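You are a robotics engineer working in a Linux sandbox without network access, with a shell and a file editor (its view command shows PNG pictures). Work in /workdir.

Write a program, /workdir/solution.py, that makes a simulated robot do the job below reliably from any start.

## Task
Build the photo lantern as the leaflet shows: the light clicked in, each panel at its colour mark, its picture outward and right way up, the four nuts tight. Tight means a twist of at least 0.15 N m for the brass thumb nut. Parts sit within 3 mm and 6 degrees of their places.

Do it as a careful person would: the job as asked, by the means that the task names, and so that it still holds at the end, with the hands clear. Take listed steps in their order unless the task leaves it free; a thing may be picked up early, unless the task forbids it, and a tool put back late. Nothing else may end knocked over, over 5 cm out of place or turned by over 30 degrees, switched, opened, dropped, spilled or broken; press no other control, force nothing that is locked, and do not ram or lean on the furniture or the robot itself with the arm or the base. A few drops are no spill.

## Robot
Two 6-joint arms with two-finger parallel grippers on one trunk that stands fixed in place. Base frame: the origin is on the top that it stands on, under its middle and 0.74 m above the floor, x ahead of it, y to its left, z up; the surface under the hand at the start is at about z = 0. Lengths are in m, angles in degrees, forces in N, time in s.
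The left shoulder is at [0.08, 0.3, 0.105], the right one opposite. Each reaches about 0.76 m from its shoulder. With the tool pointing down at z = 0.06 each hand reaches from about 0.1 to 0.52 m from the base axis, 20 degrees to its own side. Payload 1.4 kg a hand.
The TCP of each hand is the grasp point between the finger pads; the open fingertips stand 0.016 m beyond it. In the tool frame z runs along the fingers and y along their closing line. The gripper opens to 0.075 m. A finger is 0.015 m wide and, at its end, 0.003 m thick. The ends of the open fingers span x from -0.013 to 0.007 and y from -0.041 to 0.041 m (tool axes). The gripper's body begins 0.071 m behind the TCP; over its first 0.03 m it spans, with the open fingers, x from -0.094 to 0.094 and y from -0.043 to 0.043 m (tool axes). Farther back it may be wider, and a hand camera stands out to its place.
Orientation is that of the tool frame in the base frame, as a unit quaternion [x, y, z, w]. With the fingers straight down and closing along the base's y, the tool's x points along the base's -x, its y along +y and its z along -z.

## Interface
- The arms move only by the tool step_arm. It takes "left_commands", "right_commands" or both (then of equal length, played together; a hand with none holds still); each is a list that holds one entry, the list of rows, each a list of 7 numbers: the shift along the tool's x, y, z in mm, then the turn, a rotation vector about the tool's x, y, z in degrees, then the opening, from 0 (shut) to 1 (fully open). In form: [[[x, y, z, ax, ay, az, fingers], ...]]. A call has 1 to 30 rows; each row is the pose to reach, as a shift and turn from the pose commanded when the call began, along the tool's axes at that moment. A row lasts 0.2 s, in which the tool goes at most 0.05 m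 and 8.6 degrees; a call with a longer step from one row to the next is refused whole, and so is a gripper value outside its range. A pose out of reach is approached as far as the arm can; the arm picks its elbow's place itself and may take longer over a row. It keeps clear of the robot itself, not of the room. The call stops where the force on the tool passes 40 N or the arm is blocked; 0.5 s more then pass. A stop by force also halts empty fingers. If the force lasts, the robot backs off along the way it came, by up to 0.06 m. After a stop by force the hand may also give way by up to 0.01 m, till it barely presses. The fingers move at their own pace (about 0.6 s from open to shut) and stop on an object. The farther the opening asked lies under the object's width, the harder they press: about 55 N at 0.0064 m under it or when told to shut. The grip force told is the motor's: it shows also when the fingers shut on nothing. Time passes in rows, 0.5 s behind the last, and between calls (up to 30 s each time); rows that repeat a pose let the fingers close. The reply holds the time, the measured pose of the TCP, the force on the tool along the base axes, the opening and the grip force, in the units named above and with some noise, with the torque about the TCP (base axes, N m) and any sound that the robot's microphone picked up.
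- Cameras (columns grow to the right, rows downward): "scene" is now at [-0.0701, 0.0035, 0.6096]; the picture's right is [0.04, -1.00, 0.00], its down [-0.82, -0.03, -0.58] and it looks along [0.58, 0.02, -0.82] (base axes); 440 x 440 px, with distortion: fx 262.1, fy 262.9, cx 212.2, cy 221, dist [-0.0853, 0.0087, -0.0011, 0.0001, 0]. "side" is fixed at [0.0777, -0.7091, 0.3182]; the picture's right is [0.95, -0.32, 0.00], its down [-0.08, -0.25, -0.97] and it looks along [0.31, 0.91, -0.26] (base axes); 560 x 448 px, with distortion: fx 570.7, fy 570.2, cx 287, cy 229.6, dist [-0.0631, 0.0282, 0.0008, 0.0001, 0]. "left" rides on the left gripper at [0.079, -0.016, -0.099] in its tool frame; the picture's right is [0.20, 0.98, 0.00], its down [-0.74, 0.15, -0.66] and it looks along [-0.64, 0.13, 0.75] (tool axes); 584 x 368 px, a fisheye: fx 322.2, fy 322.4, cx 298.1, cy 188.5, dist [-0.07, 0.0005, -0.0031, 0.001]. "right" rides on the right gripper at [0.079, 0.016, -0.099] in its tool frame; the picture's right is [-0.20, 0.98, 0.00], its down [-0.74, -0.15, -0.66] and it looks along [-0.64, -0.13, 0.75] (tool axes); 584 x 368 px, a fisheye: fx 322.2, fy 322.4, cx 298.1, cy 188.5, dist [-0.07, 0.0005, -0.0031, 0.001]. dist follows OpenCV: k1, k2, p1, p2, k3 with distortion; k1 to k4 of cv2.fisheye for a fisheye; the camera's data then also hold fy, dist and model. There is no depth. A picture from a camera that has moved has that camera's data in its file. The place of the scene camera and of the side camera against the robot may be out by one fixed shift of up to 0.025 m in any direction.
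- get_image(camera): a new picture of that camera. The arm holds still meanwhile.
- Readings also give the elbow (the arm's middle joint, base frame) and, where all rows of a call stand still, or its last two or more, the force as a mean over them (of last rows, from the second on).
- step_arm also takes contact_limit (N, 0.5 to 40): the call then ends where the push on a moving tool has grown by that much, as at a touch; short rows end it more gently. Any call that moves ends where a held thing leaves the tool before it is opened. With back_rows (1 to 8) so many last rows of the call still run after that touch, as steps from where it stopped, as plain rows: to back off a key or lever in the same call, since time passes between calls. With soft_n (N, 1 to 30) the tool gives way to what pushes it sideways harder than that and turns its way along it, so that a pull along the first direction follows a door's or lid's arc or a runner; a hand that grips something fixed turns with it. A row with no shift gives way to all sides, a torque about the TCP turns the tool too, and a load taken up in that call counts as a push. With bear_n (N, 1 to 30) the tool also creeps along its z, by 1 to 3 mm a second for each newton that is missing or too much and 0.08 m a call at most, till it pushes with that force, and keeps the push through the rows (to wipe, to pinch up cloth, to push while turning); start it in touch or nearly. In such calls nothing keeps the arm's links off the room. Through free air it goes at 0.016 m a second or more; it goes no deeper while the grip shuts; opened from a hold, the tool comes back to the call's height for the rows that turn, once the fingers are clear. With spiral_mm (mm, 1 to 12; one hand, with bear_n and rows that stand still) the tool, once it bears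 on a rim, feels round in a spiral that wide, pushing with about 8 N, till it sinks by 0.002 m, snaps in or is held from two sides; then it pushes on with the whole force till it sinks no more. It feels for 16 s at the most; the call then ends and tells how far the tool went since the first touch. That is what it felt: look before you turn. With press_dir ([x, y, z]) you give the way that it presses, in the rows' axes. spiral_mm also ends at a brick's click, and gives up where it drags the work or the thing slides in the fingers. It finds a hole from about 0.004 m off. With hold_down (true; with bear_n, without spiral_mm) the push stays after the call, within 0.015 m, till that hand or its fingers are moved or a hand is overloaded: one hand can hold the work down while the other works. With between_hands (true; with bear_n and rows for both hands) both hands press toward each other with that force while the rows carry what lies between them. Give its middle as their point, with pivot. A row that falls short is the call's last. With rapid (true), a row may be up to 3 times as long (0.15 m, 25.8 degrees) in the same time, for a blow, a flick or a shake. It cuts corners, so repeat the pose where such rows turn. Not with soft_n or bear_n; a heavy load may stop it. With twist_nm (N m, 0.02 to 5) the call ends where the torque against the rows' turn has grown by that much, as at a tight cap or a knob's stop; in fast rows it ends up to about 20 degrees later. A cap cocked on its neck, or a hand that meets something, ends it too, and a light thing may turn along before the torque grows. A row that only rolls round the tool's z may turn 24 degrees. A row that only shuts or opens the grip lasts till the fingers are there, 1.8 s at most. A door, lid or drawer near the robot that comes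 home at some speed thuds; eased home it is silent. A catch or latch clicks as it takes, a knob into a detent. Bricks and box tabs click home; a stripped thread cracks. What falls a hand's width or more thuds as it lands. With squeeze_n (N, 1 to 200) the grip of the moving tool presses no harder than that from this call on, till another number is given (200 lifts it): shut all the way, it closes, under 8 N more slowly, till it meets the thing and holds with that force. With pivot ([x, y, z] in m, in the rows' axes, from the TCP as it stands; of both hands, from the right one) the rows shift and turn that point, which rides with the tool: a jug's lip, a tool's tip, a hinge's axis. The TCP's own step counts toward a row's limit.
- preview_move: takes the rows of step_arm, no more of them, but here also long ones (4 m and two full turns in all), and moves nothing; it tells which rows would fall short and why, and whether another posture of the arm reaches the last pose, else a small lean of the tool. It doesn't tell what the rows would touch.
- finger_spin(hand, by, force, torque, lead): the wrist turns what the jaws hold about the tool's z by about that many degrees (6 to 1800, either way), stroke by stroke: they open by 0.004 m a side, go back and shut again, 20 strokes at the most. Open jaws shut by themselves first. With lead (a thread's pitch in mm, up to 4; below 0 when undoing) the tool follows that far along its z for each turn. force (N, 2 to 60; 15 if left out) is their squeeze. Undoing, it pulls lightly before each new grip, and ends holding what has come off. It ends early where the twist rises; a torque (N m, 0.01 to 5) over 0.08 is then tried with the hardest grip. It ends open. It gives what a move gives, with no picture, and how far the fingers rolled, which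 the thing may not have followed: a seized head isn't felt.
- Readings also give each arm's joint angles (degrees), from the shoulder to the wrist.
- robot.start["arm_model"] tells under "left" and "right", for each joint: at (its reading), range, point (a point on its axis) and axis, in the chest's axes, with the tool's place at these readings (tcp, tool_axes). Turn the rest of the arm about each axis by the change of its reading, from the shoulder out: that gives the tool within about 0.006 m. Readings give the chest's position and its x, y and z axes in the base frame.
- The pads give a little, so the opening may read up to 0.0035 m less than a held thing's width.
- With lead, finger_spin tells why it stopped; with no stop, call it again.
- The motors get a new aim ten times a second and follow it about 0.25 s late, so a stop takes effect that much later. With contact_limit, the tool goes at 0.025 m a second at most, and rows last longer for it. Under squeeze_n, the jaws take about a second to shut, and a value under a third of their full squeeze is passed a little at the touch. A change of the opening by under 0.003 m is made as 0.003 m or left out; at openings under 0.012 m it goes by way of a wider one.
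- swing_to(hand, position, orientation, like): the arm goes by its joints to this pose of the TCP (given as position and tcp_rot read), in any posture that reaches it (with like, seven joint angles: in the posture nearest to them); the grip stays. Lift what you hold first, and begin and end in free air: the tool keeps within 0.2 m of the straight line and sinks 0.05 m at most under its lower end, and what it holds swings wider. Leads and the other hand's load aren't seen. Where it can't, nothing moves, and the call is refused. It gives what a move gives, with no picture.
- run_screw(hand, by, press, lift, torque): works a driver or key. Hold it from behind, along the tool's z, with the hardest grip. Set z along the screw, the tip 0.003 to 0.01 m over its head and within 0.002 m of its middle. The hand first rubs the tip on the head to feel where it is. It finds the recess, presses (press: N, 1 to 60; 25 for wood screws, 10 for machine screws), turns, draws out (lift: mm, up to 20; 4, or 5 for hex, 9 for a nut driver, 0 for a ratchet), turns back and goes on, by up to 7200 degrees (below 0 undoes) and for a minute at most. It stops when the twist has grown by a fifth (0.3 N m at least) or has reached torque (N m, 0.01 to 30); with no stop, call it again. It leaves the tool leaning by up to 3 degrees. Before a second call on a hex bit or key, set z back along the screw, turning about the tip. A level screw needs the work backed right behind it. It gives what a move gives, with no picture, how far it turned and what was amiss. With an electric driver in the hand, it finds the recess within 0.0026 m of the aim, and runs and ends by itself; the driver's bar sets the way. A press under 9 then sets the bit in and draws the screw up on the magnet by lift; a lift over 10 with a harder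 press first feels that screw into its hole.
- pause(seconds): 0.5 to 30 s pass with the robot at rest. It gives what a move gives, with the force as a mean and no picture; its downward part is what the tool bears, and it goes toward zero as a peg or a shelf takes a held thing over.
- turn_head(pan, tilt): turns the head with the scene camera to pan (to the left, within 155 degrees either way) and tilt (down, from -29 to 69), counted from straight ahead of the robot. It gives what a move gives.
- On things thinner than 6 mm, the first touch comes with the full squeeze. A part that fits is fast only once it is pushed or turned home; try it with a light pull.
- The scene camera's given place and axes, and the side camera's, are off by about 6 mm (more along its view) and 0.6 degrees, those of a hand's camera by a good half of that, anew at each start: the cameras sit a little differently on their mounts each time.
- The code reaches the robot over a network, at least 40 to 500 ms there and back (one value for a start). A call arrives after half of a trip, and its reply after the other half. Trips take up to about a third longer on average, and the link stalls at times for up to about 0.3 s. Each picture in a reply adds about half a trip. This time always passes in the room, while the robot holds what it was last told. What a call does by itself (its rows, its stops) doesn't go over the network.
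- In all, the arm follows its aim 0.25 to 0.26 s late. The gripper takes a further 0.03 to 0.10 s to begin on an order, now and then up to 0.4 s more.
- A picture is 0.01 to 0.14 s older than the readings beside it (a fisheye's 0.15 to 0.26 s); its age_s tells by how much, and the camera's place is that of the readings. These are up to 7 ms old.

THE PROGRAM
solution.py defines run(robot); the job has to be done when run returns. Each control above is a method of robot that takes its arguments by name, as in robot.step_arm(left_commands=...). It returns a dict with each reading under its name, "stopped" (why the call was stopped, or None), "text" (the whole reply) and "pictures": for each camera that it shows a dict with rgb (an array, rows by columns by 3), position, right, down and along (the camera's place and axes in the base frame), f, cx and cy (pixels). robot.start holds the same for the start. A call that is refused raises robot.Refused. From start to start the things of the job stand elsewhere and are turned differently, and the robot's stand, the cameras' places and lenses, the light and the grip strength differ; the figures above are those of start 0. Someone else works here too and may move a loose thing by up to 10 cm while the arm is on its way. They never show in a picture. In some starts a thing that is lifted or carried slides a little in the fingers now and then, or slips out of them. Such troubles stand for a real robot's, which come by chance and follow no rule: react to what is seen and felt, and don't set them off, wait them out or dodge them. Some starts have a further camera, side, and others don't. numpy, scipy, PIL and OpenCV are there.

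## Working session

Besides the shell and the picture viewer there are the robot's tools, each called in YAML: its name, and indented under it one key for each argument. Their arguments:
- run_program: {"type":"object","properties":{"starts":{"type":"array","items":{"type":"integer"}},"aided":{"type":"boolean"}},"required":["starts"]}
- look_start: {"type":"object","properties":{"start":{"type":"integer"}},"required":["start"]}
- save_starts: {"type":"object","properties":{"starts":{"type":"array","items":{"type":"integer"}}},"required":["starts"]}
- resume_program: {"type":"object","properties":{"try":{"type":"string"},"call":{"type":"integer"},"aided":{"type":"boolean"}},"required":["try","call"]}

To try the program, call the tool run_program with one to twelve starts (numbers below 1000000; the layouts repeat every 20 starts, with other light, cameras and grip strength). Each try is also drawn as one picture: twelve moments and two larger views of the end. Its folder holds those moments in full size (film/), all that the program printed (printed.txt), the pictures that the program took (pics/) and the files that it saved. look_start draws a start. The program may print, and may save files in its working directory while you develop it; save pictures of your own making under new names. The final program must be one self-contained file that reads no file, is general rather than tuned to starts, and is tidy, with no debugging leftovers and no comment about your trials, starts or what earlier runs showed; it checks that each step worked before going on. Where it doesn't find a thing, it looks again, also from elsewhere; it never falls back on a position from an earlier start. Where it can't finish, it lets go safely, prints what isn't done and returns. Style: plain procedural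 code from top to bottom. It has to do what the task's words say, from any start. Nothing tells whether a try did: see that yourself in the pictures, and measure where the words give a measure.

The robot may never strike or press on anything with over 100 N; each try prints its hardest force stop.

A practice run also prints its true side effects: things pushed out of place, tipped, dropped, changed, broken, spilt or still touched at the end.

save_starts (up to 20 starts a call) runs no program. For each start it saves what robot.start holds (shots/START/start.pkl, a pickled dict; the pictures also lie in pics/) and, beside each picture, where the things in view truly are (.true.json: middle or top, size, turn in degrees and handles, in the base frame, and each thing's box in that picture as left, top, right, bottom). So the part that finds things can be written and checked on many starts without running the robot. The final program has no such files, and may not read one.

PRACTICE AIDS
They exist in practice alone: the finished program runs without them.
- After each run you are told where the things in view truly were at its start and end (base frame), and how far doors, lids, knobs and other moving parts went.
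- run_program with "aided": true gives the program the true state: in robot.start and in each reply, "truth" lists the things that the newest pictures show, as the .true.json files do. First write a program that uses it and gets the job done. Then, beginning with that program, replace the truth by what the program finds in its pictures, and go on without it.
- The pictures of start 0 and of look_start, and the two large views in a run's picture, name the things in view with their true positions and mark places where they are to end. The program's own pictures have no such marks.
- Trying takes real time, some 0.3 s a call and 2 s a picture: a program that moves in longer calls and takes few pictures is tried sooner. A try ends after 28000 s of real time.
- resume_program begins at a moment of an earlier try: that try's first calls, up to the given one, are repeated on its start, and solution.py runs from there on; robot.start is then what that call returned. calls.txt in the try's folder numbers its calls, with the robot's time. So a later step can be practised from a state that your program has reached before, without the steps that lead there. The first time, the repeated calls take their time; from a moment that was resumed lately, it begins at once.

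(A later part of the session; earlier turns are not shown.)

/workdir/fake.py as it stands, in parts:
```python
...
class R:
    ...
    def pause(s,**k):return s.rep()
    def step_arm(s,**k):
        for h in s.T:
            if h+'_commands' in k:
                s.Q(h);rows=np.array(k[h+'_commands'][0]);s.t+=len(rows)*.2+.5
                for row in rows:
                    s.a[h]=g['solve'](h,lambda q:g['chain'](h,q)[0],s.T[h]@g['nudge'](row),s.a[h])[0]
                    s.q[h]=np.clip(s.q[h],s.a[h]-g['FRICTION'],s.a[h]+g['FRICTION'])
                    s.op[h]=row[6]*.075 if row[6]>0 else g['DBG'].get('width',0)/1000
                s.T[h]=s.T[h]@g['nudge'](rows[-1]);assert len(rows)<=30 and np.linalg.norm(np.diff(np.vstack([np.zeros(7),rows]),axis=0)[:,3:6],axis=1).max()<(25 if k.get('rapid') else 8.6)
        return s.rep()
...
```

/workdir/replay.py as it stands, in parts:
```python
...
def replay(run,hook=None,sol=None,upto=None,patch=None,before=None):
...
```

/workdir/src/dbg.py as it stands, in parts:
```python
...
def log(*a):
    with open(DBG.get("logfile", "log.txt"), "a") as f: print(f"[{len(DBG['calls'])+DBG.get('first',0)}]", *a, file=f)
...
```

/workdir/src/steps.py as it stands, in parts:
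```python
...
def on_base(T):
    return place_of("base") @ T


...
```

run_program:
  starts: [0,1,4]
  aided: true

```text
start 0: the program ran to its end; ended at 223 s after 160 calls; force stops 0; side effects: none; picture: runs/011_start0/film.png
truly, at the start (base frame, m): lantern post middle [0.457, 0.18, 0.056], turned -90.0 degrees; red lantern panel middle [0.425, -0.23, 0.054], turned -90.0 degrees; lantern post middle [0.395, 0.18, 0.056], turned -90.0 degrees; yellow lantern panel middle [0.359, -0.122, 0.054], turned -90.0 degrees; lantern post middle [0.457, 0.25, 0.056], turned -90.0 degrees; green lantern panel middle [0.359, -0.23, 0.054], turned -90.0 degrees; lantern post middle [0.395, 0.25, 0.056], turned -90.0 degrees; blue lantern panel middle [0.425, -0.122, 0.054], turned -90.0 degrees; lantern roof middle [0.274, 0.211, 0.028], turned -46.0 degrees; lantern puck light middle [0.469, 0.067, 0.023], turned -5.0 degrees; brass thumb nut middle [0.205, -0.065, 0.011], turned 93.0 degrees; brass thumb nut middle [0.226, -0.124, 0.019], turned -26.0 degrees; brass thumb nut middle [0.286, -0.185, 0.019], turned 178.0 degrees; brass thumb nut middle [0.267, -0.254, 0.019], turned -90.0 degrees; lantern base middle [0.333, 0.03, 0.068], turned -90.0 degrees; lantern kit board middle [0.355, 0.03, 0.013], turned -90.0 degrees
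truly, at the end (base frame, m): lantern post middle [0.457, 0.18, 0.056], turned -90.0 degrees; red lantern panel middle [0.425, -0.23, 0.054], turned -90.0 degrees; lantern post middle [0.395, 0.18, 0.056], turned -103.0 degrees; yellow lantern panel middle [0.359, -0.122, 0.054], turned -90.0 degrees; lantern post middle [0.457, 0.25, 0.056], turned -90.0 degrees; green lantern panel middle [0.359, -0.23, 0.054], turned -90.0 degrees; lantern post middle [0.453, 0.028, 0.02], turned -90.0 degrees; blue lantern panel middle [0.425, -0.122, 0.054], turned -90.0 degrees; lantern roof middle [0.274, 0.211, 0.028], turned -46.0 degrees; lantern puck light middle [0.333, 0.03, 0.039], turned -75.0 degrees; brass thumb nut middle [0.205, -0.065, 0.011], turned 93.0 degrees; brass thumb nut middle [0.226, -0.124, 0.019], turned -26.0 degrees; brass thumb nut middle [0.286, -0.185, 0.019], turned 178.0 degrees; brass thumb nut middle [0.267, -0.254, 0.019], turned -90.0 degrees; lantern base middle [0.333, 0.03, 0.068], turned -90.0 degrees; lantern kit board middle [0.355, 0.03, 0.013], turned -90.0 degrees
 File "solution.py", line 1454, in let_go
    glide(hand, lifted(tool(hand), rise), 9)
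    ~~~~~^^^^^^^^^^^^^^^^^^^^^^^^^^^^^^^^^^^
  File "solution.py", line 1028, in glide
    return follow(hand, straight_path(hand, T, step), jaws, **options)
                        ~~~~~~~~~~~~~^^^^^^^^^^^^^^^
  File "solution.py", line 1021, in straight_path
    q = need(hand, pose(T0[:3, 3] + way[:3] * k / n, rot(way[3:] * k / n) @ T0[:3, :3]), q)
  File "solution.py", line 972, in need
    raise Failed("a pose is out of the %s arm's reach" % hand)
<run_path>.Failed: a pose is out of the left arm's reach

start 1: the program ran to its end; ended at 263 s after 140 calls; force stops 0; side effects: none; picture: runs/011_start1/film.png
truly, at the start (base frame, m): lantern post middle [0.407, 0.18, 0.056], turned -90.0 degrees; red lantern panel middle [0.375, -0.23, 0.054], turned -90.0 degrees; lantern post middle [0.345, 0.18, 0.056], turned -90.0 degrees; yellow lantern panel middle [0.309, -0.122, 0.054], turned -90.0 degrees; lantern post middle [0.407, 0.25, 0.056], turned -90.0 degrees; green lantern panel middle [0.309, -0.23, 0.054], turned -90.0 degrees; lantern post middle [0.345, 0.25, 0.056], turned -90.0 degrees; blue lantern panel middle [0.375, -0.122, 0.054], turned -90.0 degrees; lantern roof middle [0.239, 0.308, 0.028], turned -66.0 degrees; lantern puck light middle [0.393, -0.022, 0.023], turned -101.0 degrees; brass thumb nut middle [0.232, -0.075, 0.019], turned 100.0 degrees; brass thumb nut middle [0.209, -0.173, 0.019], turned 111.0 degrees; brass thumb nut middle [0.129, -0.197, 0.009], turned 71.0 degrees; brass thumb nut middle [0.217, -0.254, 0.019], turned -90.0 degrees; lantern base middle [0.283, 0.03, 0.068], turned -90.0 degrees; lantern kit board middle [0.305, 0.03, 0.013], turned -90.0 degrees
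truly, at the end (base frame, m): lantern post middle [0.407, 0.18, 0.056], turned -90.0 degrees; red lantern panel middle [0.375, -0.23, 0.054], turned -90.0 degrees; lantern post middle [0.345, 0.18, 0.056], turned -90.0 degrees; yellow lantern panel middle [0.309, -0.122, 0.054], turned -90.0 degrees; lantern post middle [0.407, 0.25, 0.056], turned -90.0 degrees; green lantern panel middle [0.309, -0.23, 0.054], turned -90.0 degrees; lantern post middle [0.328, -0.005, 0.071], turned 176.0 degrees; blue lantern panel middle [0.375, -0.122, 0.054], turned -90.0 degrees; lantern roof middle [0.239, 0.308, 0.028], turned -66.0 degrees; lantern puck light middle [0.283, 0.029, 0.039], turned -77.0 degrees; brass thumb nut middle [0.232, -0.075, 0.019], turned 100.0 degrees; brass thumb nut middle [0.209, -0.173, 0.019], turned 111.0 degrees; brass thumb nut middle [0.129, -0.197, 0.009], turned 71.0 degrees; brass thumb nut middle [0.217, -0.254, 0.019], turned -90.0 degrees; lantern base middle [0.283, 0.03, 0.068], turned -90.0 degrees; lantern kit board middle [0.305, 0.03, 0.013], turned -90.0 degrees
Traceback (most recent call last):
  File "solution.py", line 1555, in run
    try: main(rec)
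         ~~~~^^^^^
  File "solution.py", line 1574, in main
    assert fit_post('post %d'%k,rod)
           ~~~~~~~~^^^^^^^^^^^^^^^^^
AssertionError

start 4: the program ran to its end; ended at 347 s after 225 calls; force stops 0; side effects: lp post2 is still touched; picture: runs/011_start4/film.png
truly, at the start (base frame, m): lantern post middle [0.457, 0.13, 0.056], turned -90.0 degrees; red lantern panel middle [0.425, -0.28, 0.054], turned -90.0 degrees; lantern post middle [0.395, 0.13, 0.056], turned -90.0 degrees; yellow lantern panel middle [0.359, -0.172, 0.054], turned -90.0 degrees; lantern post middle [0.457, 0.2, 0.056], turned -90.0 degrees; green lantern panel middle [0.359, -0.28, 0.054], turned -90.0 degrees; lantern post middle [0.395, 0.2, 0.056], turned -90.0 degrees; blue lantern panel middle [0.425, -0.172, 0.054], turned -90.0 degrees; lantern roof middle [0.293, 0.128, 0.028], turned -95.0 degrees; lantern puck light middle [0.452, -0.092, 0.023], turned -6.0 degrees; brass thumb nut middle [0.223, -0.118, 0.019], turned -180.0 degrees; brass thumb nut middle [0.267, -0.196, 0.019], turned -90.0 degrees; brass thumb nut middle [0.191, -0.218, 0.009], turned 80.0 degrees; brass thumb nut middle [0.278, -0.287, 0.019], turned -70.0 degrees; lantern kit board middle [0.355, -0.02, 0.013], turned -90.0 degrees; lantern base middle [0.333, -0.02, 0.068], turned -90.0 degrees
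truly, at the end (base frame, m): lantern post middle [0.456, 0.13, 0.056], turned -72.0 degrees; red lantern panel middle [0.424, -0.28, 0.054], turned -90.0 degrees; lantern post middle [0.371, 0.004, 0.102], turned -90.0 degrees; yellow lantern panel middle [0.358, -0.172, 0.054], turned -90.0 degrees; lantern post middle [0.383, 0.0, 0.159], turned -157.0 degrees; green lantern panel middle [0.358, -0.28, 0.054], turned -90.0 degrees; lantern post middle [0.372, -0.083, 0.077], turned 179.0 degrees; blue lantern panel middle [0.424, -0.172, 0.054], turned -90.0 degrees; lantern roof middle [0.293, 0.128, 0.028], turned -94.0 degrees; lantern puck light middle [0.328, -0.032, 0.06], turned -43.0 degrees; brass thumb nut middle [0.223, -0.118, 0.019], turned -180.0 degrees; brass thumb nut middle [0.267, -0.196, 0.019], turned -90.0 degrees; brass thumb nut middle [0.191, -0.218, 0.009], turned 80.0 degrees; brass thumb nut middle [0.278, -0.287, 0.019], turned -70.0 degrees; lantern base middle [0.327, -0.038, 0.087], turned -89.0 degrees; lantern kit board middle [0.355, -0.02, 0.013], turned -90.0 degrees
 File "solution.py", line 1454, in let_go
    glide(hand, lifted(tool(hand), rise), 9)
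    ~~~~~^^^^^^^^^^^^^^^^^^^^^^^^^^^^^^^^^^^
  File "solution.py", line 1028, in glide
    return follow(hand, straight_path(hand, T, step), jaws, **options)
                        ~~~~~~~~~~~~~^^^^^^^^^^^^^^^
  File "solution.py", line 1021, in straight_path
    q = need(hand, pose(T0[:3, 3] + way[:3] * k / n, rot(way[3:] * k / n) @ T0[:3, :3]), q)
  File "solution.py", line 972, in need
    raise Failed("a pose is out of the %s arm's reach" % hand)
<run_path>.Failed: a pose is out of the left arm's reach
```

```bash
cd /workdir; ls runs | tail -3; sed -n '/CHECKPOINT light/,/CHECKPOINT post2/p' runs/011_start0/log.txt | grep -v "board" | cut -c1-200
```

```text
011_start0
011_start1
011_start4
[54] CHECKPOINT light
[54]    route left [0, 6] 0
[55]    route right [0, 1, 6] 0
[56]    watch right ['base'] [-68.87  20.71  28.   280.  ]
[56]    route right [0, 6] 0
[57] grip post 1 1.0 left fingers [ 0.47  0.   -0.88] [-5.29  0.   69.68]
[57]    route left [0, 6] 0
[59]    sight left base ok 0.93 28 z2=0.4 [-0.02  0.31 -0.54  0.11 -0.03  0.02]
[59]    sight left post 1 ok 0.60 68 z2=0.2 [-0.03 -0.26 -0.07 -0.15 -0.08  0.41]
[61]    arrived [-0.68 -0.07 -0.49  0.05 -0.05 -0.04]
[62]    sight left post 1 ok 0.67 82 z2=2.8 [ 0.07  0.58  0.45  0.02 -0.02  0.06]
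[64]    held at [-1.49  0.33  7.14] gap 19.400000000000002 [-0.02  0.   -0.07]
[65]    route left [0, 6] 0
[66]    TEXT ['left hand out of reach, approached as far as the arm can: row 11 (row 11: the arm would meet the other arm; short by 0.026 m and 0.0 degrees)']
[67]    TEXT ['left hand out of reach, approached as far as the arm can: row 1 (row 1: the arm would meet the other arm; short by 0.028 m and 2.0 degrees)']
[67]    home 0 [20.54 42.05] z -0.5
[68]    TEXT ['left hand out of reach, approached as far as the arm can: row 1 (row 1: the arm would meet the other arm; short by 0.03 m and 2.0 degrees)']
[69]    sight left post 1 ok 0.58 56 z2=1.0 [-0.29 -0.09  0.37  0.27  0.2   0.15]
[70]    sight right base ok 0.85 209 z2=1.6 [ 0.54 -0.46  0.3   0.   -0.01 -0.14]
[70]    sight right post 1 ok 0.74 50 z2=0.9 [-0.05  0.5   0.1   0.   -0.03  0.04]
[70]    home 1 [19.88 42.95] z -0.0
[71]    TEXT ['left hand out of reach, approached as far as the arm can: row 1 (row 1: the arm would meet the other arm; short by 0.03 m and 2.0 degrees)']
[71]    home 2 [20.  42.7] z -0.0
[72]    TEXT ['left hand out of reach, approached as far as the arm can: row 1 (row 1: the arm would meet the other arm; short by 0.032 m and 2.0 degrees)']
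[72]    home 3 [20.  42.7] z -0.0
[73]    TEXT ['left hand out of reach, approached as far as the arm can: row 1 (row 1: the arm would meet the other arm; short by 0.032 m and 2.0 degrees)']
[73]    home 4 [20.01 42.61] z -0.1
[74]    TEXT ['left hand out of reach, approached as far as the arm can: row 1 (row 1: the arm would meet the other arm; short by 0.034 m and 2.0 degrees)']
[74]    home 5 [19.97 42.63] z 0.1
[75]    TEXT ['left hand out of reach, approached as far as the arm can: row 1 (row 1: the arm would meet the other arm; short by 0.033 m and 2.0 degrees)']
[75]    home 6 [19.97 42.63] z 0.1
[76]    TEXT ['left hand out of reach, approached as far as the arm can: row 1 (row 1: the arm would meet the other arm; short by 0.033 m and 2.0 degrees)']
[76]    home 7 [19.99 42.62] z 0.0
[77]    TEXT ['left hand out of reach, approached as far as the arm can: row 1 (row 1: the arm would meet the other arm; short by 0.035 m and 2.0 degrees)']
[77]    home 8 [19.99 42.53] z 0.0
[78]    TEXT ['left hand out of reach, approached as far as the arm can: row 1 (row 1: the arm would meet the other arm; short by 0.034 m and 2.0 degrees)']
[78]    home 9 [19.99 42.53] z 0.0
[79]    TEXT ['left hand out of reach, approached as far as the arm can: row 1 (row 1: the arm would meet the other arm; short by 0.035 m and 2.0 degrees)']
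[79]    home 10 [19.99 42.53] z 0.0
[80]    TEXT ['left hand out of reach, approached as far as the arm can: row 1 (row 1: the arm would meet the other arm; short by 0.036 m and 2.0 degrees)']
[80]    home 11 [19.99 42.53] z 0.0
[81]    TEXT ['left hand out of reach, approached as far as the arm can: row 1 (row 1: the arm would meet the other arm; short by 0.036 m and 2.0 degrees)']
[81]    home 12 [19.99 42.42] z 0.1
[82]    TEXT ['left hand out of reach, approached as far as the arm can: row 1 (row 1: the arm would meet the other arm; short by 0.037 m and 2.0 degrees)']
[82]    home 13 [20.   42.33] z 0.1
[83]    TEXT ['left hand out of reach, approached as far as the arm can: row 1 (row 1: the arm would meet the other arm; short by 0.037 m and 2.0 degrees)']
[83]    home 14 [20.01 42.31] z 0.2
[84]    TEXT ['left hand out of reach, approached as far as the arm can: row 1 (row 1: the arm would meet the other arm; short by 0.037 m and 2.0 degrees)']
[84]    home 15 [20.01 42.31] z 0.2
[85]    TEXT ['left hand out of reach, approached as far as the arm can: row 1 (row 1: the arm would meet the other arm; short by 0.039 m and 2.0 degrees)']
[85]    home 16 [20.01 42.31] z 0.2
[86]    TEXT ['left hand out of reach, approached as far as the arm can: row 1 (row 1: the arm would meet the other arm; short by 0.039 m and 2.0 degrees)']
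[86]    home 17 [20.01 42.31] z 0.2
[87]    sank [19.35 42.83 -5.28] [-0.7  0.2 -0.8]
[88]    TEXT ['left hand out of reach, approached as far as the arm can: row 1 (row 1: the arm would meet the other arm; short by 0.04 m and 2.0 degrees)']
[88]    home 0 [20.1  42.82] z -5.2
[89]    TEXT ['left hand out of reach, approached as far as the arm can: row 1 (row 1: the arm would meet the other arm; short by 0.027 m and 1.0 degrees)']
[90]    sight left base ok 0.89 16 z2=0.5 [-0.25  0.01  0.08  0.01 -0.01  0.02]
[90]    sight left post 1 ok 0.61 59 z2=0.3 [-0.16 -0.08  0.07  0.02 -0.09  0.11]
[91]    sight right base ok 0.85 209 z2=0.8 [-0.03 -0.1   0.02  0.06  0.03 -0.04]
[91]    sight right post 1 ok 0.70 49 z2=0.2 [ 0.06 -0.01  0.14  0.01 -0.01  0.04]
[91]    home 1 [20.22 42.93] z -5.5
[92]    TEXT ['left hand out of reach, approached as far as the arm can: row 1 (row 1: the arm would meet the other arm; short by 0.028 m and 1.0 degrees)']
[92]    home 2 [20.29 42.82] z -5.3
[93]    TEXT ['left hand out of reach, approached as far as the arm can: row 1 (row 1: the arm would meet the other arm; short by 0.029 m and 1.0 degrees)']
[93]    home 3 [20.28 42.83] z -5.4
[94]    TEXT ['left hand out of reach, approached as far as the arm can: row 1 (row 1: the arm would meet the other arm; short by 0.029 m and 1.0 degrees)']
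[94]    home 4 [20.28 42.83] z -5.4
[95]    TEXT ['left hand out of reach, approached as far as the arm can: row 1 (row 1: the arm would meet the other arm; short by 0.029 m and 1.0 degrees)']
[95]    home 5 [20.2  42.83] z -5.4
[96]    TEXT ['left hand out of reach, approached as far as the arm can: row 1 (row 1: the arm would meet the other arm; short by 0.03 m and 1.0 degrees)']
[96]    home 6 [20.19 42.84] z -5.5
[97]    TEXT ['left hand out of reach, approached as far as the arm can: row 1 (row 1: the arm would meet the other arm; short by 0.031 m and 1.0 degrees)']
[97]    home 7 [20.2  42.94] z -5.5
[98]    TEXT ['left hand out of reach, approached as far as the arm can: row 1 (row 1: the arm would meet the other arm; short by 0.03 m and 1.0 degrees)']
[98]    home 8 [20.2  42.94] z -5.5
[99]    TEXT ['left hand out of reach, approached as far as the arm can: row 1 (row 1: the arm would meet the other arm; short by 0.031 m and 2.0 degrees)']
[99]    home 9 [20.19 42.95] z -5.6
[100]    TEXT ['left hand out of reach, approached as far as the arm can: row 1 (row 1: the arm would meet the other arm; short by 0.032 m and 2.0 degrees)']
[100]    home 10 [20.19 42.95] z -5.6
[101]    TEXT ['left hand out of reach, approached as far as the arm can: row 1 (row 1: the arm would meet the other arm; short by 0.031 m and 2.0 degrees)']
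[101]    home 11 [20.19 42.95] z -5.6
[102]    TEXT ['left hand out of reach, approached as far as the arm can: row 1 (row 1: the arm would meet the other arm; short by 0.033 m and 2.0 degrees)']
[102]    home 12 [20.18 42.95] z -5.7
[103]    TEXT ['left hand out of reach, approached as far as the arm can: row 1 (row 1: the arm would meet the other arm; short by 0.033 m and 2.0 degrees)']
[103]    home 13 [20.18 42.95] z -5.7
[104]    TEXT ['left hand out of reach, approached as far as the arm can: row 1 (row 1: the arm would meet the other arm; short by 0.034 m and 2.0 degrees)']
[104]    home 14 [20.18 42.95] z -5.7
[105]    TEXT ['left hand out of reach, approached as far as the arm can: row 1 (row 1: the arm would meet the other arm; short by 0.034 m and 2.0 degrees)']
[105]    home 15 [20.18 42.68] z -5.8
[106]    TEXT ['left hand out of reach, approached as far as the arm can: row 1 (row 1: the arm would meet the other arm; short by 0.034 m and 2.0 degrees)']
[106]    home 16 [20.18 42.68] z -5.8
[107]    TEXT ['left hand out of reach, approached as far as the arm can: row 1 (row 1: the arm would meet the other arm; short by 0.034 m and 2.0 degrees)']
[107]    home 17 [20.18 42.68] z -5.8
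[108]    sank [19.5  43.13 -7.85] [-0.2 -0.2 -0.7]
[109]    TEXT ['left hand out of reach, approached as far as the arm can: row 1 (row 1: the arm would meet the other arm; short by 0.034 m and 2.0 degrees)']
[109]    home 0 [19.68 42.8 ] z -8.1
[110]    TEXT ['left hand out of reach, approached as far as the arm can: row 1 (row 1: the arm would meet the other arm; short by 0.035 m and 2.0 degrees)']
[111]    sight left base ok 0.83 15 z2=1.4 [-0.26  0.13  0.06  0.   -0.01  0.04]
[111]    sight left post 1 ok 0.63 61 z2=0.4 [-0.02 -0.03 -0.01  0.05 -0.    0.16]
[112]    sight right base ok 0.88 216 z2=0.3 [ 0.06  0.03  0.05  0.03  0.01 -0.03]
[112]    sight right post 1 ok 0.77 54 z2=0.3 [ 0.05 -0.05  0.13  0.01 -0.01  0.04]
[112]    home 1 [19.69 43.04] z -8.3
[113]    TEXT ['left hand out of reach, approached as far as the arm can: row 1 (row 1: the arm would meet the other arm; short by 0.038 m and 2.0 degrees)']
[113]    home 2 [20.   42.59] z -8.2
[114]    TEXT ['left hand out of reach, approached as far as the arm can: row 1 (row 1: the arm would meet the other arm; short by 0.037 m and 2.0 degrees)']
[114]    home 3 [20.   42.59] z -8.2
[115]    TEXT ['left hand out of reach, approached as far as the arm can: row 1 (row 1: the arm would meet the other arm; short by 0.038 m and 2.0 degrees)']
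[115]    home 4 [20.   42.59] z -8.2
[116]    TEXT ['left hand out of reach, approached as far as the arm can: row 1 (row 1: the arm would meet the other arm; short by 0.038 m and 2.0 degrees)']
[116]    home 5 [20.   42.59] z -8.2
[117]    TEXT ['left hand out of reach, approached as far as the arm can: row 1 (row 1: the arm would meet the other arm; short by 0.038 m and 2.0 degrees)']
[117]    home 6 [20.   42.59] z -8.2
[118]    TEXT ['left hand out of reach, approached as far as the arm can: row 1 (row 1: the arm would meet the other arm; short by 0.038 m and 2.0 degrees)']
[118]    home 7 [20.   42.59] z -8.2
[119]    TEXT ['left hand out of reach, approached as far as the arm can: row 1 (row 1: the arm would meet the other arm; short by 0.04 m and 3.0 degrees)']
[119]    home 8 [20.   42.59] z -8.2
[120]    TEXT ['left hand out of reach, approached as far as the arm can: row 1 (row 1: the arm would meet the other arm; short by 0.04 m and 3.0 degrees)']
[120]    home 9 [20.   42.59] z -8.2
[121]    TEXT ['left hand out of reach, approached as far as the arm can: row 1 (row 1: the arm would meet the other arm; short by 0.03 m and 2.0 degrees)']
[121]    home 10 [20.  42.5] z -8.2
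[122]    TEXT ['left hand out of reach, approached as far as the arm can: row 1 (row 1: the arm would meet the other arm; short by 0.03 m and 2.0 degrees)']
[122]    home 11 [19.99 42.5 ] z -8.3
[123]    TEXT ['left hand out of reach, approached as far as the arm can: row 1 (row 1: the arm would meet the other arm; short by 0.031 m and 2.0 degrees)']
[123]    home 12 [19.99 42.5 ] z -8.3
[124]    TEXT ['left hand out of reach, approached as far as the arm can: row 1 (row 1: the arm would meet the other arm; short by 0.031 m and 2.0 degrees)']
[124]    home 13 [19.99 42.5 ] z -8.3
[125]    TEXT ['left hand out of reach, approached as far as the arm can: row 1 (row 1: the arm would meet the other arm; short by 0.031 m and 2.0 degrees)']
[125]    home 14 [19.99 42.5 ] z -8.3
[126]    TEXT ['left hand out of reach, approached as far as the arm can: row 1 (row 1: the arm would meet the other arm; short by 0.031 m and 2.0 degrees)']
[126]    home 15 [19.99 42.5 ] z -8.3
[127]    TEXT ['left hand out of reach, approached as far as the arm can: row 1 (row 1: the arm would meet the other arm; short by 0.032 m and 2.0 degrees)']
[127]    home 16 [19.99 42.5 ] z -8.3
[128]    TEXT ['left hand out of reach, approached as far as the arm can: row 1 (row 1: the arm would meet the other arm; short by 0.032 m and 2.0 degrees)']
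[128]    home 17 [19.99 42.5 ] z -8.3
[129]    sank [19.86 43.   -8.14] [-0.4  0.5 -0.8]
[130]    TEXT ['left hand out of reach, approached as far as the arm can: row 1 (row 1: the arm would meet the other arm; short by 0.032 m and 2.0 degrees)']
[130]    home 0 [20.18 42.87] z -8.2
[131]    TEXT ['left hand out of reach, approached as far as the arm can: row 1 (row 1: the arm would meet the other arm; short by 0.033 m and 2.0 degrees)']
[132]    sight left base ok 0.89 16 z2=0.8 [-0.13  0.12  0.02 -0.   -0.01  0.03]
[132]    sight left post 1 ok 0.64 62 z2=0.2 [-0.02 -0.03 -0.02  0.01 -0.01  0.12]
[133]    sight right base ok 0.86 210 z2=0.4 [ 0.06  0.    0.03  0.03  0.   -0.04]
[133]    sight right post 1 ok 0.70 49 z2=0.2 [ 0.02 -0.09  0.02  0.01 -0.    0.  ]
[133]    home 1 [19.96 43.09] z -8.5
[134]    TEXT ['left hand out of reach, approached as far as the arm can: row 1 (row 1: the arm would meet the other arm; short by 0.034 m and 2.0 degrees)']
[134]    home 2 [20.22 42.77] z -8.4
[135]    TEXT ['left hand out of reach, approached as far as the arm can: row 1 (row 1: the arm would meet the other arm; short by 0.035 m and 2.0 degrees)']
[135]    home 3 [20.22 42.77] z -8.4
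[136]    TEXT ['left hand out of reach, approached as far as the arm can: row 1 (row 1: the arm would meet the other arm; short by 0.035 m and 2.0 degrees)']
[136]    home 4 [20.22 42.77] z -8.4
[137]    TEXT ['left hand out of reach, approached as far as the arm can: row 1 (row 1: the arm would meet the other arm; short by 0.035 m and 2.0 degrees)']
[137]    home 5 [20.22 42.77] z -8.4
[138]    TEXT ['left hand out of reach, approached as far as the arm can: row 1 (row 1: the arm would meet the other arm; short by 0.036 m and 3.0 degrees)']
[138]    home 6 [20.22 42.77] z -8.4
[139]    TEXT ['left hand out of reach, approached as far as the arm can: row 1 (row 1: the arm would meet the other arm; short by 0.037 m and 3.0 degrees)']
[139]    home 7 [20.22 42.77] z -8.4
[140]    TEXT ['left hand out of reach, approached as far as the arm can: row 1 (row 1: the arm would meet the other arm; short by 0.037 m and 3.0 degrees)']
[140]    home 8 [20.22 42.77] z -8.4
[141]    TEXT ['left hand out of reach, approached as far as the arm can: row 1 (row 1: the arm would meet the other arm; short by 0.038 m and 3.0 degrees)']
[141]    home 9 [20.21 42.78] z -8.4
[142]    TEXT ['left hand out of reach, approached as far as the arm can: row 1 (row 1: the arm would meet the other arm; short by 0.037 m and 3.0 degrees)']
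[142]    home 10 [20.12 42.78] z -8.4
[143]    TEXT ['left hand out of reach, approached as far as the arm can: row 1 (row 1: the arm would meet the other arm; short by 0.038 m and 3.0 degrees)']
[143]    home 11 [20.12 42.78] z -8.4
[144]    TEXT ['left hand out of reach, approached as far as the arm can: row 1 (row 1: the arm would meet the other arm; short by 0.038 m and 3.0 degrees)']
[144]    home 12 [20.12 42.78] z -8.4
[145]    TEXT ['left hand out of reach, approached as far as the arm can: row 1 (row 1: the arm would meet the other arm; short by 0.038 m and 3.0 degrees)']
[145]    home 13 [20.12 42.88] z -8.4
[146]    TEXT ['left hand out of reach, approached as far as the arm can: row 1 (row 1: the arm would meet the other arm; short by 0.039 m and 3.0 degrees)']
[146]    home 14 [20.12 42.88] z -8.4
[147]    TEXT ['left hand out of reach, approached as far as the arm can: row 1 (row 1: the arm would meet the other arm; short by 0.031 m and 2.0 degrees)']
[147]    home 15 [20.12 42.88] z -8.4
[148]    TEXT ['left hand out of reach, approached as far as the arm can: row 1 (row 1: the arm would meet the other arm; short by 0.032 m and 2.0 degrees)']
[148]    home 16 [20.11 42.89] z -8.5
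[149]    TEXT ['left hand out of reach, approached as far as the arm can: row 1 (row 1: the arm would meet the other arm; short by 0.031 m and 2.0 degrees)']
[149]    home 17 [20.11 42.89] z -8.5
[150]    sank [19.75 43.05 -8.5 ] [-0.1  0.4 -1.2]
[151]    TEXT ['left hand out of reach, approached as far as the arm can: row 1 (row 1: the arm would meet the other arm; short by 0.039 m and 5.0 degrees)']
[152]    TEXT ['left hand out of reach, approached as far as the arm can: row 1 (row 1: the arm would meet the other arm; short by 0.032 m and 3.0 degrees)']
[152]    lower 63.49581396498833 [19.75 43.05 95.5   1.48  2.17  0.74] [-0.2  0.1  0. ] 1
[153]    TEXT ['left hand out of reach, approached as far as the arm can: row 1 (row 1: the arm would meet the other arm; short by 0.039 m and 5.0 degrees)']
[154]    TEXT ['left hand out of reach, approached as far as the arm can: row 1 (row 1: the arm would meet the other arm; short by 0.032 m and 3.0 degrees)']
[154]    lower 81.49581396498833 [19.75 43.05 95.5   1.48  2.17  0.74] [ 0.6 -0.8 -0.6] 2
[155]    TEXT ['left hand out of reach, approached as far as the arm can: row 1 (row 1: the arm would meet the other arm; short by 0.04 m and 5.0 degrees)']
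[156]    TEXT ['left hand out of reach, approached as far as the arm can: row 1 (row 1: the arm would meet the other arm; short by 0.032 m and 3.0 degrees)']
[156]    lower 81.49581396498833 [19.75 43.06 95.41  1.48  2.18  0.74] [ 0.8 -0.1  0.2] 3
[157]    TEXT ['left hand out of reach, approached as far as the arm can: row 1 (row 1: the arm would meet the other arm; short by 0.039 m and 5.0 degrees)']
[158]    TEXT ['left hand out of reach, approached as far as the arm can: row 1 (row 1: the arm would meet the other arm; short by 0.032 m and 3.0 degrees)']
[158]    lower 81.41093713867822 [19.75 43.06 95.41  1.48  2.18  0.74] [ 1.3  0.8 -0.7] 4
[159]    TEXT ['left hand out of reach, approached as far as the arm can: row 1 (row 1: the arm would meet the other arm; short by 0.037 m and 5.0 degrees)']
[160]    TEXT ['heard: thud']
[160] Traceback (most recent call last):
  File "solution.py", line 1555, in run
    try: main(rec)
         ~~~~^^^^^
  File "solution.py", line 1574, in main
    assert fit_post('post %d'%k,rod)
           ~~~~~~~~^^^^^^^^^^^^^^^^^
  File "solution.py", line 1517, in fit_post
    let_go(name, (0.6, 0.6, 2, 0.3, 0.3, 1.5), 75)
    ~~~~~~^^^^^^^^^^^^^^^^^^^^^^^^^^^^^^^^^^^^^^^^
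  File "solution.py", line 1454, in let_go
    glide(hand, lifted(tool(hand), rise), 9)
    ~~~~~^^^^^^^^^^^^^^^^^^^^^^^^^^^^^^^^^^^
  File "solution.py", line 1028, in glide
    return follow(hand, straight_path(hand, T, step), jaws, **options)
                        ~~~~~~~~~~~~~^^^^^^^^^^^^^^^
  File "solution.py", line 1021, in straight_path
    q = need(hand, pose(T0[:3, 3] + way[:3] * k / n, rot(way[3:] * k / n) @ T0[:3, :3]), q)
  File "solution.py", line 972, in need
    raise Failed("a pose is out of the %s arm's reach" % hand)
<run_path>.Failed: a pose is out of the left arm's reach
```

```bash
cd /workdir && cat > lg.py <<'EOF'
"""lg.py run first last [skipwords]: compact log"""
import sys,re
run,a,b=sys.argv[1],int(sys.argv[2]),int(sys.argv[3]);skip=sys.argv[4].split(',') if len(sys.argv)>4 else []
import glob,os
f=run if os.path.isfile(run) else glob.glob(f'runs/{run}*/log.txt')[0]
out=[];homes=[];n=0
for l in open(f):
    m=re.match(r'\[(\d+)\] +(.*)',l)
    if not m:
        if a<=n<=b and re.match(r'\S*(Error|Failed)',l):out.append(l.strip()[:150])
        continue
    n,t=int(m[1]),m[2]
    if not a<=n<=b or any(w in t for w in skip+['route','Traceback']):continue
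    if re.match(r'sight \w+ (base|board) ok',t) and 'allsight' not in skip:continue
    t=re.sub(r' +',' ',t).replace('[ ','[').replace(' ]',']').replace('out of reach, approached as far as the arm can','OOR')
    t=re.sub(r'(\d\.\d\d)\d+',r'\1',t)
    if t.startswith('home'):homes.append(t);continue
    if homes:out.append(f'  homes x{len(homes)}: {homes[-1]}');homes=[]
    if out and t[:30]==out[-1].split(' ',1)[-1][:30] and 'TEXT' in t:continue
    out.append(f'{n} {t[:150]}')
print('\n'.join(out[:int(os.environ.get('N',70))]))
EOF
python3 lg.py 011_start1 22 200; echo; N=45 python3 lg.py 011_start4 22 130
```

```text
22 CHECKPOINT kit
22 grip light 1.0 left fingers [0.05 -0.5 -0.87] [-0.57 5.45 21.]
24 sight left light ok 0.70 43 z2=0.5 [-2.21 -1.82 0.02 0.02 -0.07 -0.]
26 arrived [1.1 0.45 -0.45 -0.04 0.02 -0.11]
27 sight left light ok 0.72 41 z2=0.6 [-0.07 -0.73 0.02 0.09 0.04 0.]
29 held at [-1.88 1.06 6.67] gap 42.3 [-0.01 0.11 0.]
32 watch right ['light', 'base'] [-125.95 56.23 55. 240.]
34 sight left light ok 0.63 22 z2=0.6 [0.07 0.47 0.65 -0.17 -0.16 -0.14]
35 sight right light ok 0.50 20 z2=3.7 [-0.4 1.23 0.7 0.66 0.35 0.26]
  homes x1: home 0 [-1.17 0.01] z 3.2
38 sight left light ok 0.68 25 z2=0.1 [0.02 -0.04 0.02 0.07 -0.01 -0.02]
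39 sight right light ok 0.58 22 z2=0.2 [-0.02 0.07 0.12 0.01 0.03 0.02]
  homes x3: home 3 [-0.18 -0.24] z 3.2
42 sank [0.03 -0.11 -1.87] [-1.2 1.2 0.9]
  homes x1: home 0 [0.37 -0.19] z 4.8
50 sight left light ok 0.69 24 z2=0.2 [0.07 -0.01 0.01 0.06 -0.1 -0.1]
51 sight right light ok 0.58 22 z2=0.1 [-0.01 0.09 0.05 0.01 0.01 0.]
  homes x1: home 1 [-0.52 0.31] z 4.3
52 sank [0. -0.1 -1.94] [-1.1 0.8 1.5]
  homes x1: home 0 [-0.27 0.79] z 4.6
60 sight left light ok 0.68 25 z2=0.1 [0.01 -0.04 -0.01 0.08 0. -0.01]
61 sight right light ok 0.61 23 z2=0.1 [-0.02 0.12 0.04 0.06 -0. -0.01]
  homes x3: home 3 [0.13 -0.13] z 2.9
64 sank [-0.01 0.04 -1.56] [0. 1.1 1.7]
  homes x1: home 0 [1.07 1.33] z 4.2
72 sight left light ok 0.70 23 z2=0.1 [0.01 0.04 -0.04 -0.03 -0.04 -0.03]
73 sight right light ok 0.55 21 z2=0.0 [0.02 -0.01 0.04 0.01 -0.01 -0.01]
  homes x1: home 1 [-0.09 -0.21] z 2.4
74 sank [-0.03 -0.34 -1.79] [-0.6 0.9 2.3]
83 sight left light ok 0.64 16 z2=2.9 [0.08 -1.16 1.22 -0.36 0.06 0.]
83 light [0.56 -1.1 1.18 -0.35 -0.1 -0.]
83 CHECKPOINT light
85 watch right ['base'] [-65.56 56.51 28. 280.]
86 grip post 1 1.0 left fingers [0.37 0. -0.93] [-4.66 0. 70.2]
88 sight left post 1 ok 0.72 88 z2=1.9 [-0.02 0.48 0.02 0.66 0.05 1.]
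90 arrived [-0.16 0.18 -0.49 0.07 -0.01 0.27]
91 sight left post 1 ok 0.66 81 z2=2.9 [0. 0.33 0.67 0.03 -0.02 0.17]
93 held at [-2.95 -0.21 6.1] gap 19.3 [-0.23 0. 0.15]
  homes x1: home 0 [-8.65 -1.05] z 5.5
98 sight left post 1 BAD 0.42 41 z2=1.9 [-0. -0.09 0.01 -0.56 -0.24 0.]
99 sight right post 1 ok 0.53 21 z2=0.5 [0.27 0.04 -0.07 0.08 -0.51 0.01]
  homes x3: home 3 [0.08 -0.25] z 2.9
102 sank [-0.07 -0.89 -3.74] [-0.7 2.5 3.9]
  homes x1: home 0 [1.47 -0.02] z 2.2
105 sight left base BAD 0.03 1 z2=0.0 [0.03 0.01 0. -0. 0. -0.]
105 sight left post 1 BAD 0.40 39 z2=1.7 [0.14 -0.06 0.43 -0.47 -0.26 0.03]
106 sight right base BAD 0.41 96 z2=4.8 [0.48 -0.33 0.06 -0.01 -0.04 -0.03]
106 sight right post 1 ok 0.62 24 z2=0.1 [0.06 0.01 -0.13 0. -0.06 -0.03]
  homes x1: home 1 [0.28 -0.01] z 2.1
107 sank [-0.15 -0.37 -1.62] [-0.7 1.6 0.9]
  homes x1: home 0 [-0.16 -0.03] z 2.8
110 sight left base BAD 0.19 7 z2=0.0 [0.02 0. 0. -0. 0. -0.]
110 sight left post 1 BAD 0.36 35 z2=0.9 [0.04 -0.05 0.19 -0.36 -0.25 0.06]
111 sight right base BAD 0.47 111 z2=5.7 [0.59 -0.18 0.21 0.02 -0.02 -0.04]
111 sight right post 1 ok 0.69 27 z2=0.1 [0.03 0.02 -0.11 -0. -0.04 -0.02]
  homes x2: home 2 [-0.28 0.11] z 4.4
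113 sank [-0.17 -0.23 -0.25] [0.4 0.5 0.4]
  homes x1: home 0 [0.36 0.22] z 3.1
116 sight left base BAD 0.08 3 z2=0.0 [-0.03 -0.01 0.01 0. 0. -0.]
116 sight left post 1 BAD 0.39 38 z2=1.3 [0.03 -0.11 0.03 -0.4 -0.32 0.02]
117 sight right base BAD 0.39 92 z2=6.2 [0.55 -0.44 0.04 -0.04 -0.03 -0.03]
117 sight right post 1 ok 0.67 26 z2=0.1 [-0.02 0. -0.07 -0. 0.1 0.01]
  homes x2: home 2 [-0.29 0.59] z 4.0
119 sank [0.33 -0.58 -2.49] [-0.6 2.5 0.6]
121 lower 69.50 [-0.66 -1.08 78.25 -0.14 -0.17 -0.16] [1.1 0.6 1.2] 1
122 lower 64.24 [-0.34 1.3 65.27 0.11 -0.27 -0.03] [1.1 0.6 1.8] 1
124 lower 51.26 [-0.77 6.68 50.98 0.97 0.08 0.81] [1.5 2.6 1.6] 2
125 lower 36.97 [-0.26 7.14 37.18 1.2 0.03 0.5] [-0.8 2.7 -0.6] 2
126 lower 23.17 [-0.56 8.66 22.11 1.45 -0.08 0.52] [0.8 2. 1.1] 2
128 lower 8.11 [-0.92 9.08 12.95 1.36 -0.07 0.61] [-0.6 4.2 1.9] 3

22 CHECKPOINT kit
22 grip light 1.0 right fingers [0.1 0.24 -0.97] [-1.45 -3.59 22.23]
24 sight right light ok 0.84 21 z2=0.2 [-0.19 1.97 0.01 0.02 -0.04 0.]
26 arrived [-0.55 1.24 1.02 0.26 -0.3 0.17]
27 sight right light ok 0.80 20 z2=0.3 [0.29 0.49 0.02 0.04 -0.06 0.]
29 held at [-2.98 -0.43 4.55] gap 42.4 [0.06 0.15 0.]
32 watch left ['light', 'base'] [-125.59 -49.57 55. 240.]
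34 sight right light ok 0.78 38 z2=2.1 [0.61 0.62 1.05 0.01 -0.02 0.04]
35 sight left light BAD 0.38 14 z2=3.8 [-0.53 -0.78 0.93 -0.48 0.27 -0.06]
  homes x1: home 0 [-0.6 0.49] z 5.1
38 sight right light ok 0.65 32 z2=0.2 [0.1 0.06 0.01 0.03 -0.04 0.02]
39 sight left light BAD 0.25 9 z2=1.4 [-0.22 -0.3 0.43 -0.28 0.14 -0.02]
  homes x1: home 1 [-0.48 0.29] z 3.4
40 sank [0.96 0.54 -1.02] [-0.5 0.1 1.8]
  homes x1: home 0 [-1.76 -0.56] z 5.7
48 sight right light ok 0.69 34 z2=0.2 [0.09 0.05 -0.06 0.03 -0.02 0.01]
49 sight left light BAD 0.29 11 z2=0.5 [-0.09 -0.13 0.23 -0.11 0.09 -0.03]
  homes x4: home 4 [0.07 0.27] z 4.4
53 sank [-0.3 0.06 -0.09] [-0.9 -0.6 3.5]
  homes x1: home 0 [-0.22 0.37] z 5.4
56 sight right light ok 0.73 36 z2=0.1 [0.06 0.03 -0.01 0.02 -0.01 -0.]
57 sight left light BAD 0.16 6 z2=0.2 [-0.06 -0.09 0.15 -0.09 0.04 -0.]
  homes x2: home 2 [0.23 -0.39] z 4.1
59 sank [0.14 -0.14 -0.23] [-0.8 -0.4 1.6]
  homes x1: home 0 [-0.12 0.38] z 5.5
62 sight right light ok 0.71 35 z2=0.2 [0.05 -0.02 -0. -0.06 0.03 0.]
63 sight left light BAD 0.29 11 z2=0.7 [-0.11 -0.16 0.25 -0.13 0.06 -0.01]
  homes x1: home 1 [0.34 -0.15] z 2.5
64 sank [0.05 -0.56 -0.12] [-0.9 0.4 3.2]
68 sight right light ok 0.52 34 z2=0.5 [0.49 0.23 0.39 -0.12 0.18 0.]
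68 light [0.46 -0.11 0.38 0.02 0.21 -0.]
68 CHECKPOINT light
70 watch right ['base'] [-66.83 15.88 28. 280.]
71 grip post 1 1.0 left fingers [0.56 0. -0.83] [-5.85 0. 69.1]
73 sight left post 1 ok 0.79 82 z2=0.4 [-0.28 -0.46 0.01 -0.12 -0.03 1.31]
75 arrived [0.7 0.11 -0.43 -0.05 -0.05 0.02]
76 sight left post 1 ok 0.62 76 z2=0.6 [0.04 0.01 0.16 0.07 -0.11 -0.42]
78 held at [-1.72 0.8 7.43] gap 19.5 [0.27 0. -0.47]
  homes x1: home 0 [-0.23 -2.21] z 3.0
83 sight left post 1 ok 0.71 71 z2=1.3 [-0.07 0.15 -0.04 0.43 0.09 0.05]
84 sight right post 1 ok 1.00 61 z2=1.7 [-0.93 -0.01 0.03 0. -0.14 0.06]
  homes x2: home 2 [0.25 -0.11] z 3.4
86 sank [0.42 0.24 -8.51] [1.8 -1.5 0.3]
87 lower 63.49 [0.37 0.47 61.25 0.14 0.13 -0.03] [1.8 -1.1 0.7] 0
88 lower 29.25 [-0.51 -1. 28.07 -0.06 0.02 -0.] [0.7 -0.8 0.9] 0
```

View /workdir/runs/011_start4/film.png

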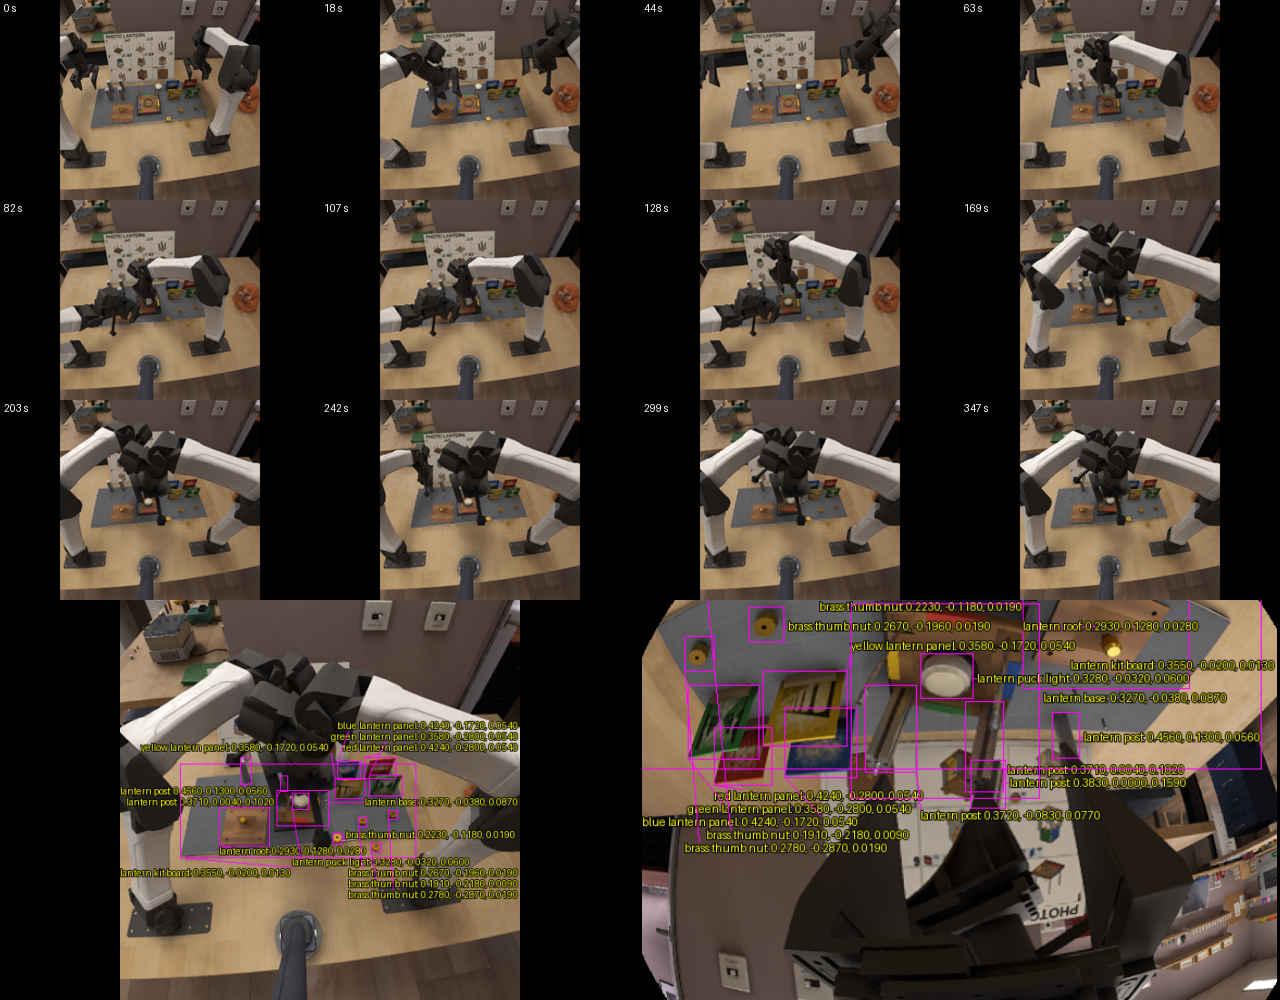

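```bash
cd /workdir && cat > tr.py <<'EOF'
"""tr.py run hand first last: per call, the tool's place (kit frame, as believed), force, gap"""
import sys,glob
from replay import *
run,hand,a,b=glob.glob(f'runs/{sys.argv[1]}*')[0],sys.argv[2],int(sys.argv[3]),int(sys.argv[4])
def before(g,n,k,kw):
    if a<=n<=b:
        A=g['arms'][hand];held=[x for x,t in g['things'].items() if t['hand']==hand]
        T=g['place_of'](held[0]) if held else g['tool'](hand)
        print(n,held[0] if held else 'tool',T[:3,3].round(1),T[:2,2].round(3)*57.3,'F',A['force'],'M',A['torque'],'gap',round(A['gap'],1),'| next',k,len(list(kw.values())[0][0]) if k=='step_arm' else '')
try:replay(run,None,upto=b+1,before=before)
except Exception as e:print('ERR',repr(e))
EOF
export OMP_NUM_THREADS=1; python3 lg.py 011_start0 38 54; python3 tr.py 011_start0 left 42 52; python3 tr.py 011_start1 left 42 48
```

```text
38 sight left base BAD 0.25 45 z2=2.9 [0.39 -0.01 0.03 0.01 -0.04 -0.]
38 sight left board BAD 0.18 12 z2=0.9 [0.03 0.01 -0.03 0.06 0. 0.1]
38 sight left light ok 0.65 22 z2=0.3 [0. 0.07 0.1 0.07 -0.1 -0.06]
39 sight right light ok 0.53 20 z2=0.0 [-0.05 -0. -0. 0. -0.02 -0.]
  homes x7: home 7 [-0.2 0.42] z 3.0
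46 sank [0.24 0.81 -1.82] [-0.6 0.4 2.4]
49 TEXT ['heard: snap']
51 TEXT ['heard: pop']
54 sight left light ok 0.88 44 z2=2.9 [0.98 0.45 1.32 0.03 -0.23 0.]
54 light [0.77 -0.82 1.27 -0.22 -0.11 -0.]
54 CHECKPOINT light
42 light [-0.2 -1.7 33.1] [-0.34  0.52] F [-0.6  0.6 -1. ] M [-0.04 -0.01  0.  ] gap 42.3 | next step_arm 7
43 light [-0.2 -1.  32.8] [-0.34  0.46] F [ 1.   0.3 -0.4] M [-0.03 -0.01 -0.01] gap 42.3 | next step_arm 7
44 light [ 1.1  0.1 32.5] [-0.34  0.52] F [-0.8  0.5 -1. ] M [-0.04  0.    0.04] gap 42.3 | next step_arm 7
45 light [ 0.8 -0.2 32.3] [-0.57  0.29] F [-1.3  1.4 -0.9] M [-0.05 -0.01  0.01] gap 42.3 | next step_arm 6
46 light [ 0.2  0.8 27.4] [-0.   -0.17] F [-0.6  0.4  2.4] M [0.03 0.01 0.03] gap 42.3 | next step_arm 3
47 light [-4.1  1.7 24.7] [ 1.15 -0.34] F [ 0.6 -0.6 11.3] M [-0.05 -0.04 -0.01] gap 42.3 | next step_arm 3
48 light [-6.2  1.7 22.7] [ 1.72 -0.34] F [ 1.8 -2.4 17.6] M [-0.09 -0.06 -0.02] gap 42.3 | next step_arm 3
49 light [-8.5  3.1 17.2] [ 2.58 -1.09] F [ 2.8 -3.5 24.7] M [0.06 0.   0.  ] gap 42.3 | next step_arm 6
50 light [-0.8 -0.4 26.9] [ 0.34 -0.17] F [-0.2  1.6  2.8] M [ 0.31  0.06 -0.02] gap 42.3 | next step_arm 3
51 tool [-2.   3.4 49.2] [ 10.37 -18.57] F [ 0.4 -0.9  0.2] M [ 0.07 -0.01  0.02] gap 42.3 | next step_arm 3
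52 tool [-1.3  2.6 48.7] [ 10.54 -18.74] F [0.5 0.  0.3] M [ 0.   -0.03  0.  ] gap 49.3 | next step_arm 12
42 light [ 0.  -0.1 27.4] [ 0.34 -0.11] F [-1.2  1.2  0.9] M [0.04 0.02 0.03] gap 42.3 | next step_arm 3
43 light [-4.3  2.2 25. ] [ 1.43 -0.52] F [ 0.5 -3.3  8.8] M [-0.02 -0.04  0.01] gap 42.3 | next step_arm 3
44 light [-8.6  3.1 21.7] [ 2.29 -0.74] F [ 0.1 -2.  16.8] M [ 0.01 -0.02 -0.03] gap 42.3 | next step_arm 3
45 light [-11.6   3.2  17.6] [ 3.15 -1.15] F [ 2.8 -3.9 21. ] M [-0.07  0.   -0.03] gap 42.3 | next step_arm 3
46 light [-14.7   2.6  15.9] [ 3.78 -1.15] F [ 1.9 -5.5 31.3] M [-0.02  0.03  0.1 ] gap 42.3 | next step_arm 6
47 light [-3.4 -3.  27.1] [0.69 0.11] F [0.5 3.3 4.5] M [ 0.12 -0.08  0.01] gap 42.3 | next step_arm 7
48 light [ 1.  -0.8 34. ] [-0.57  0.63] F [-1.   0.5 -1.1] M [-0.01  0.01  0.07] gap 42.3 | next step_arm 7
```

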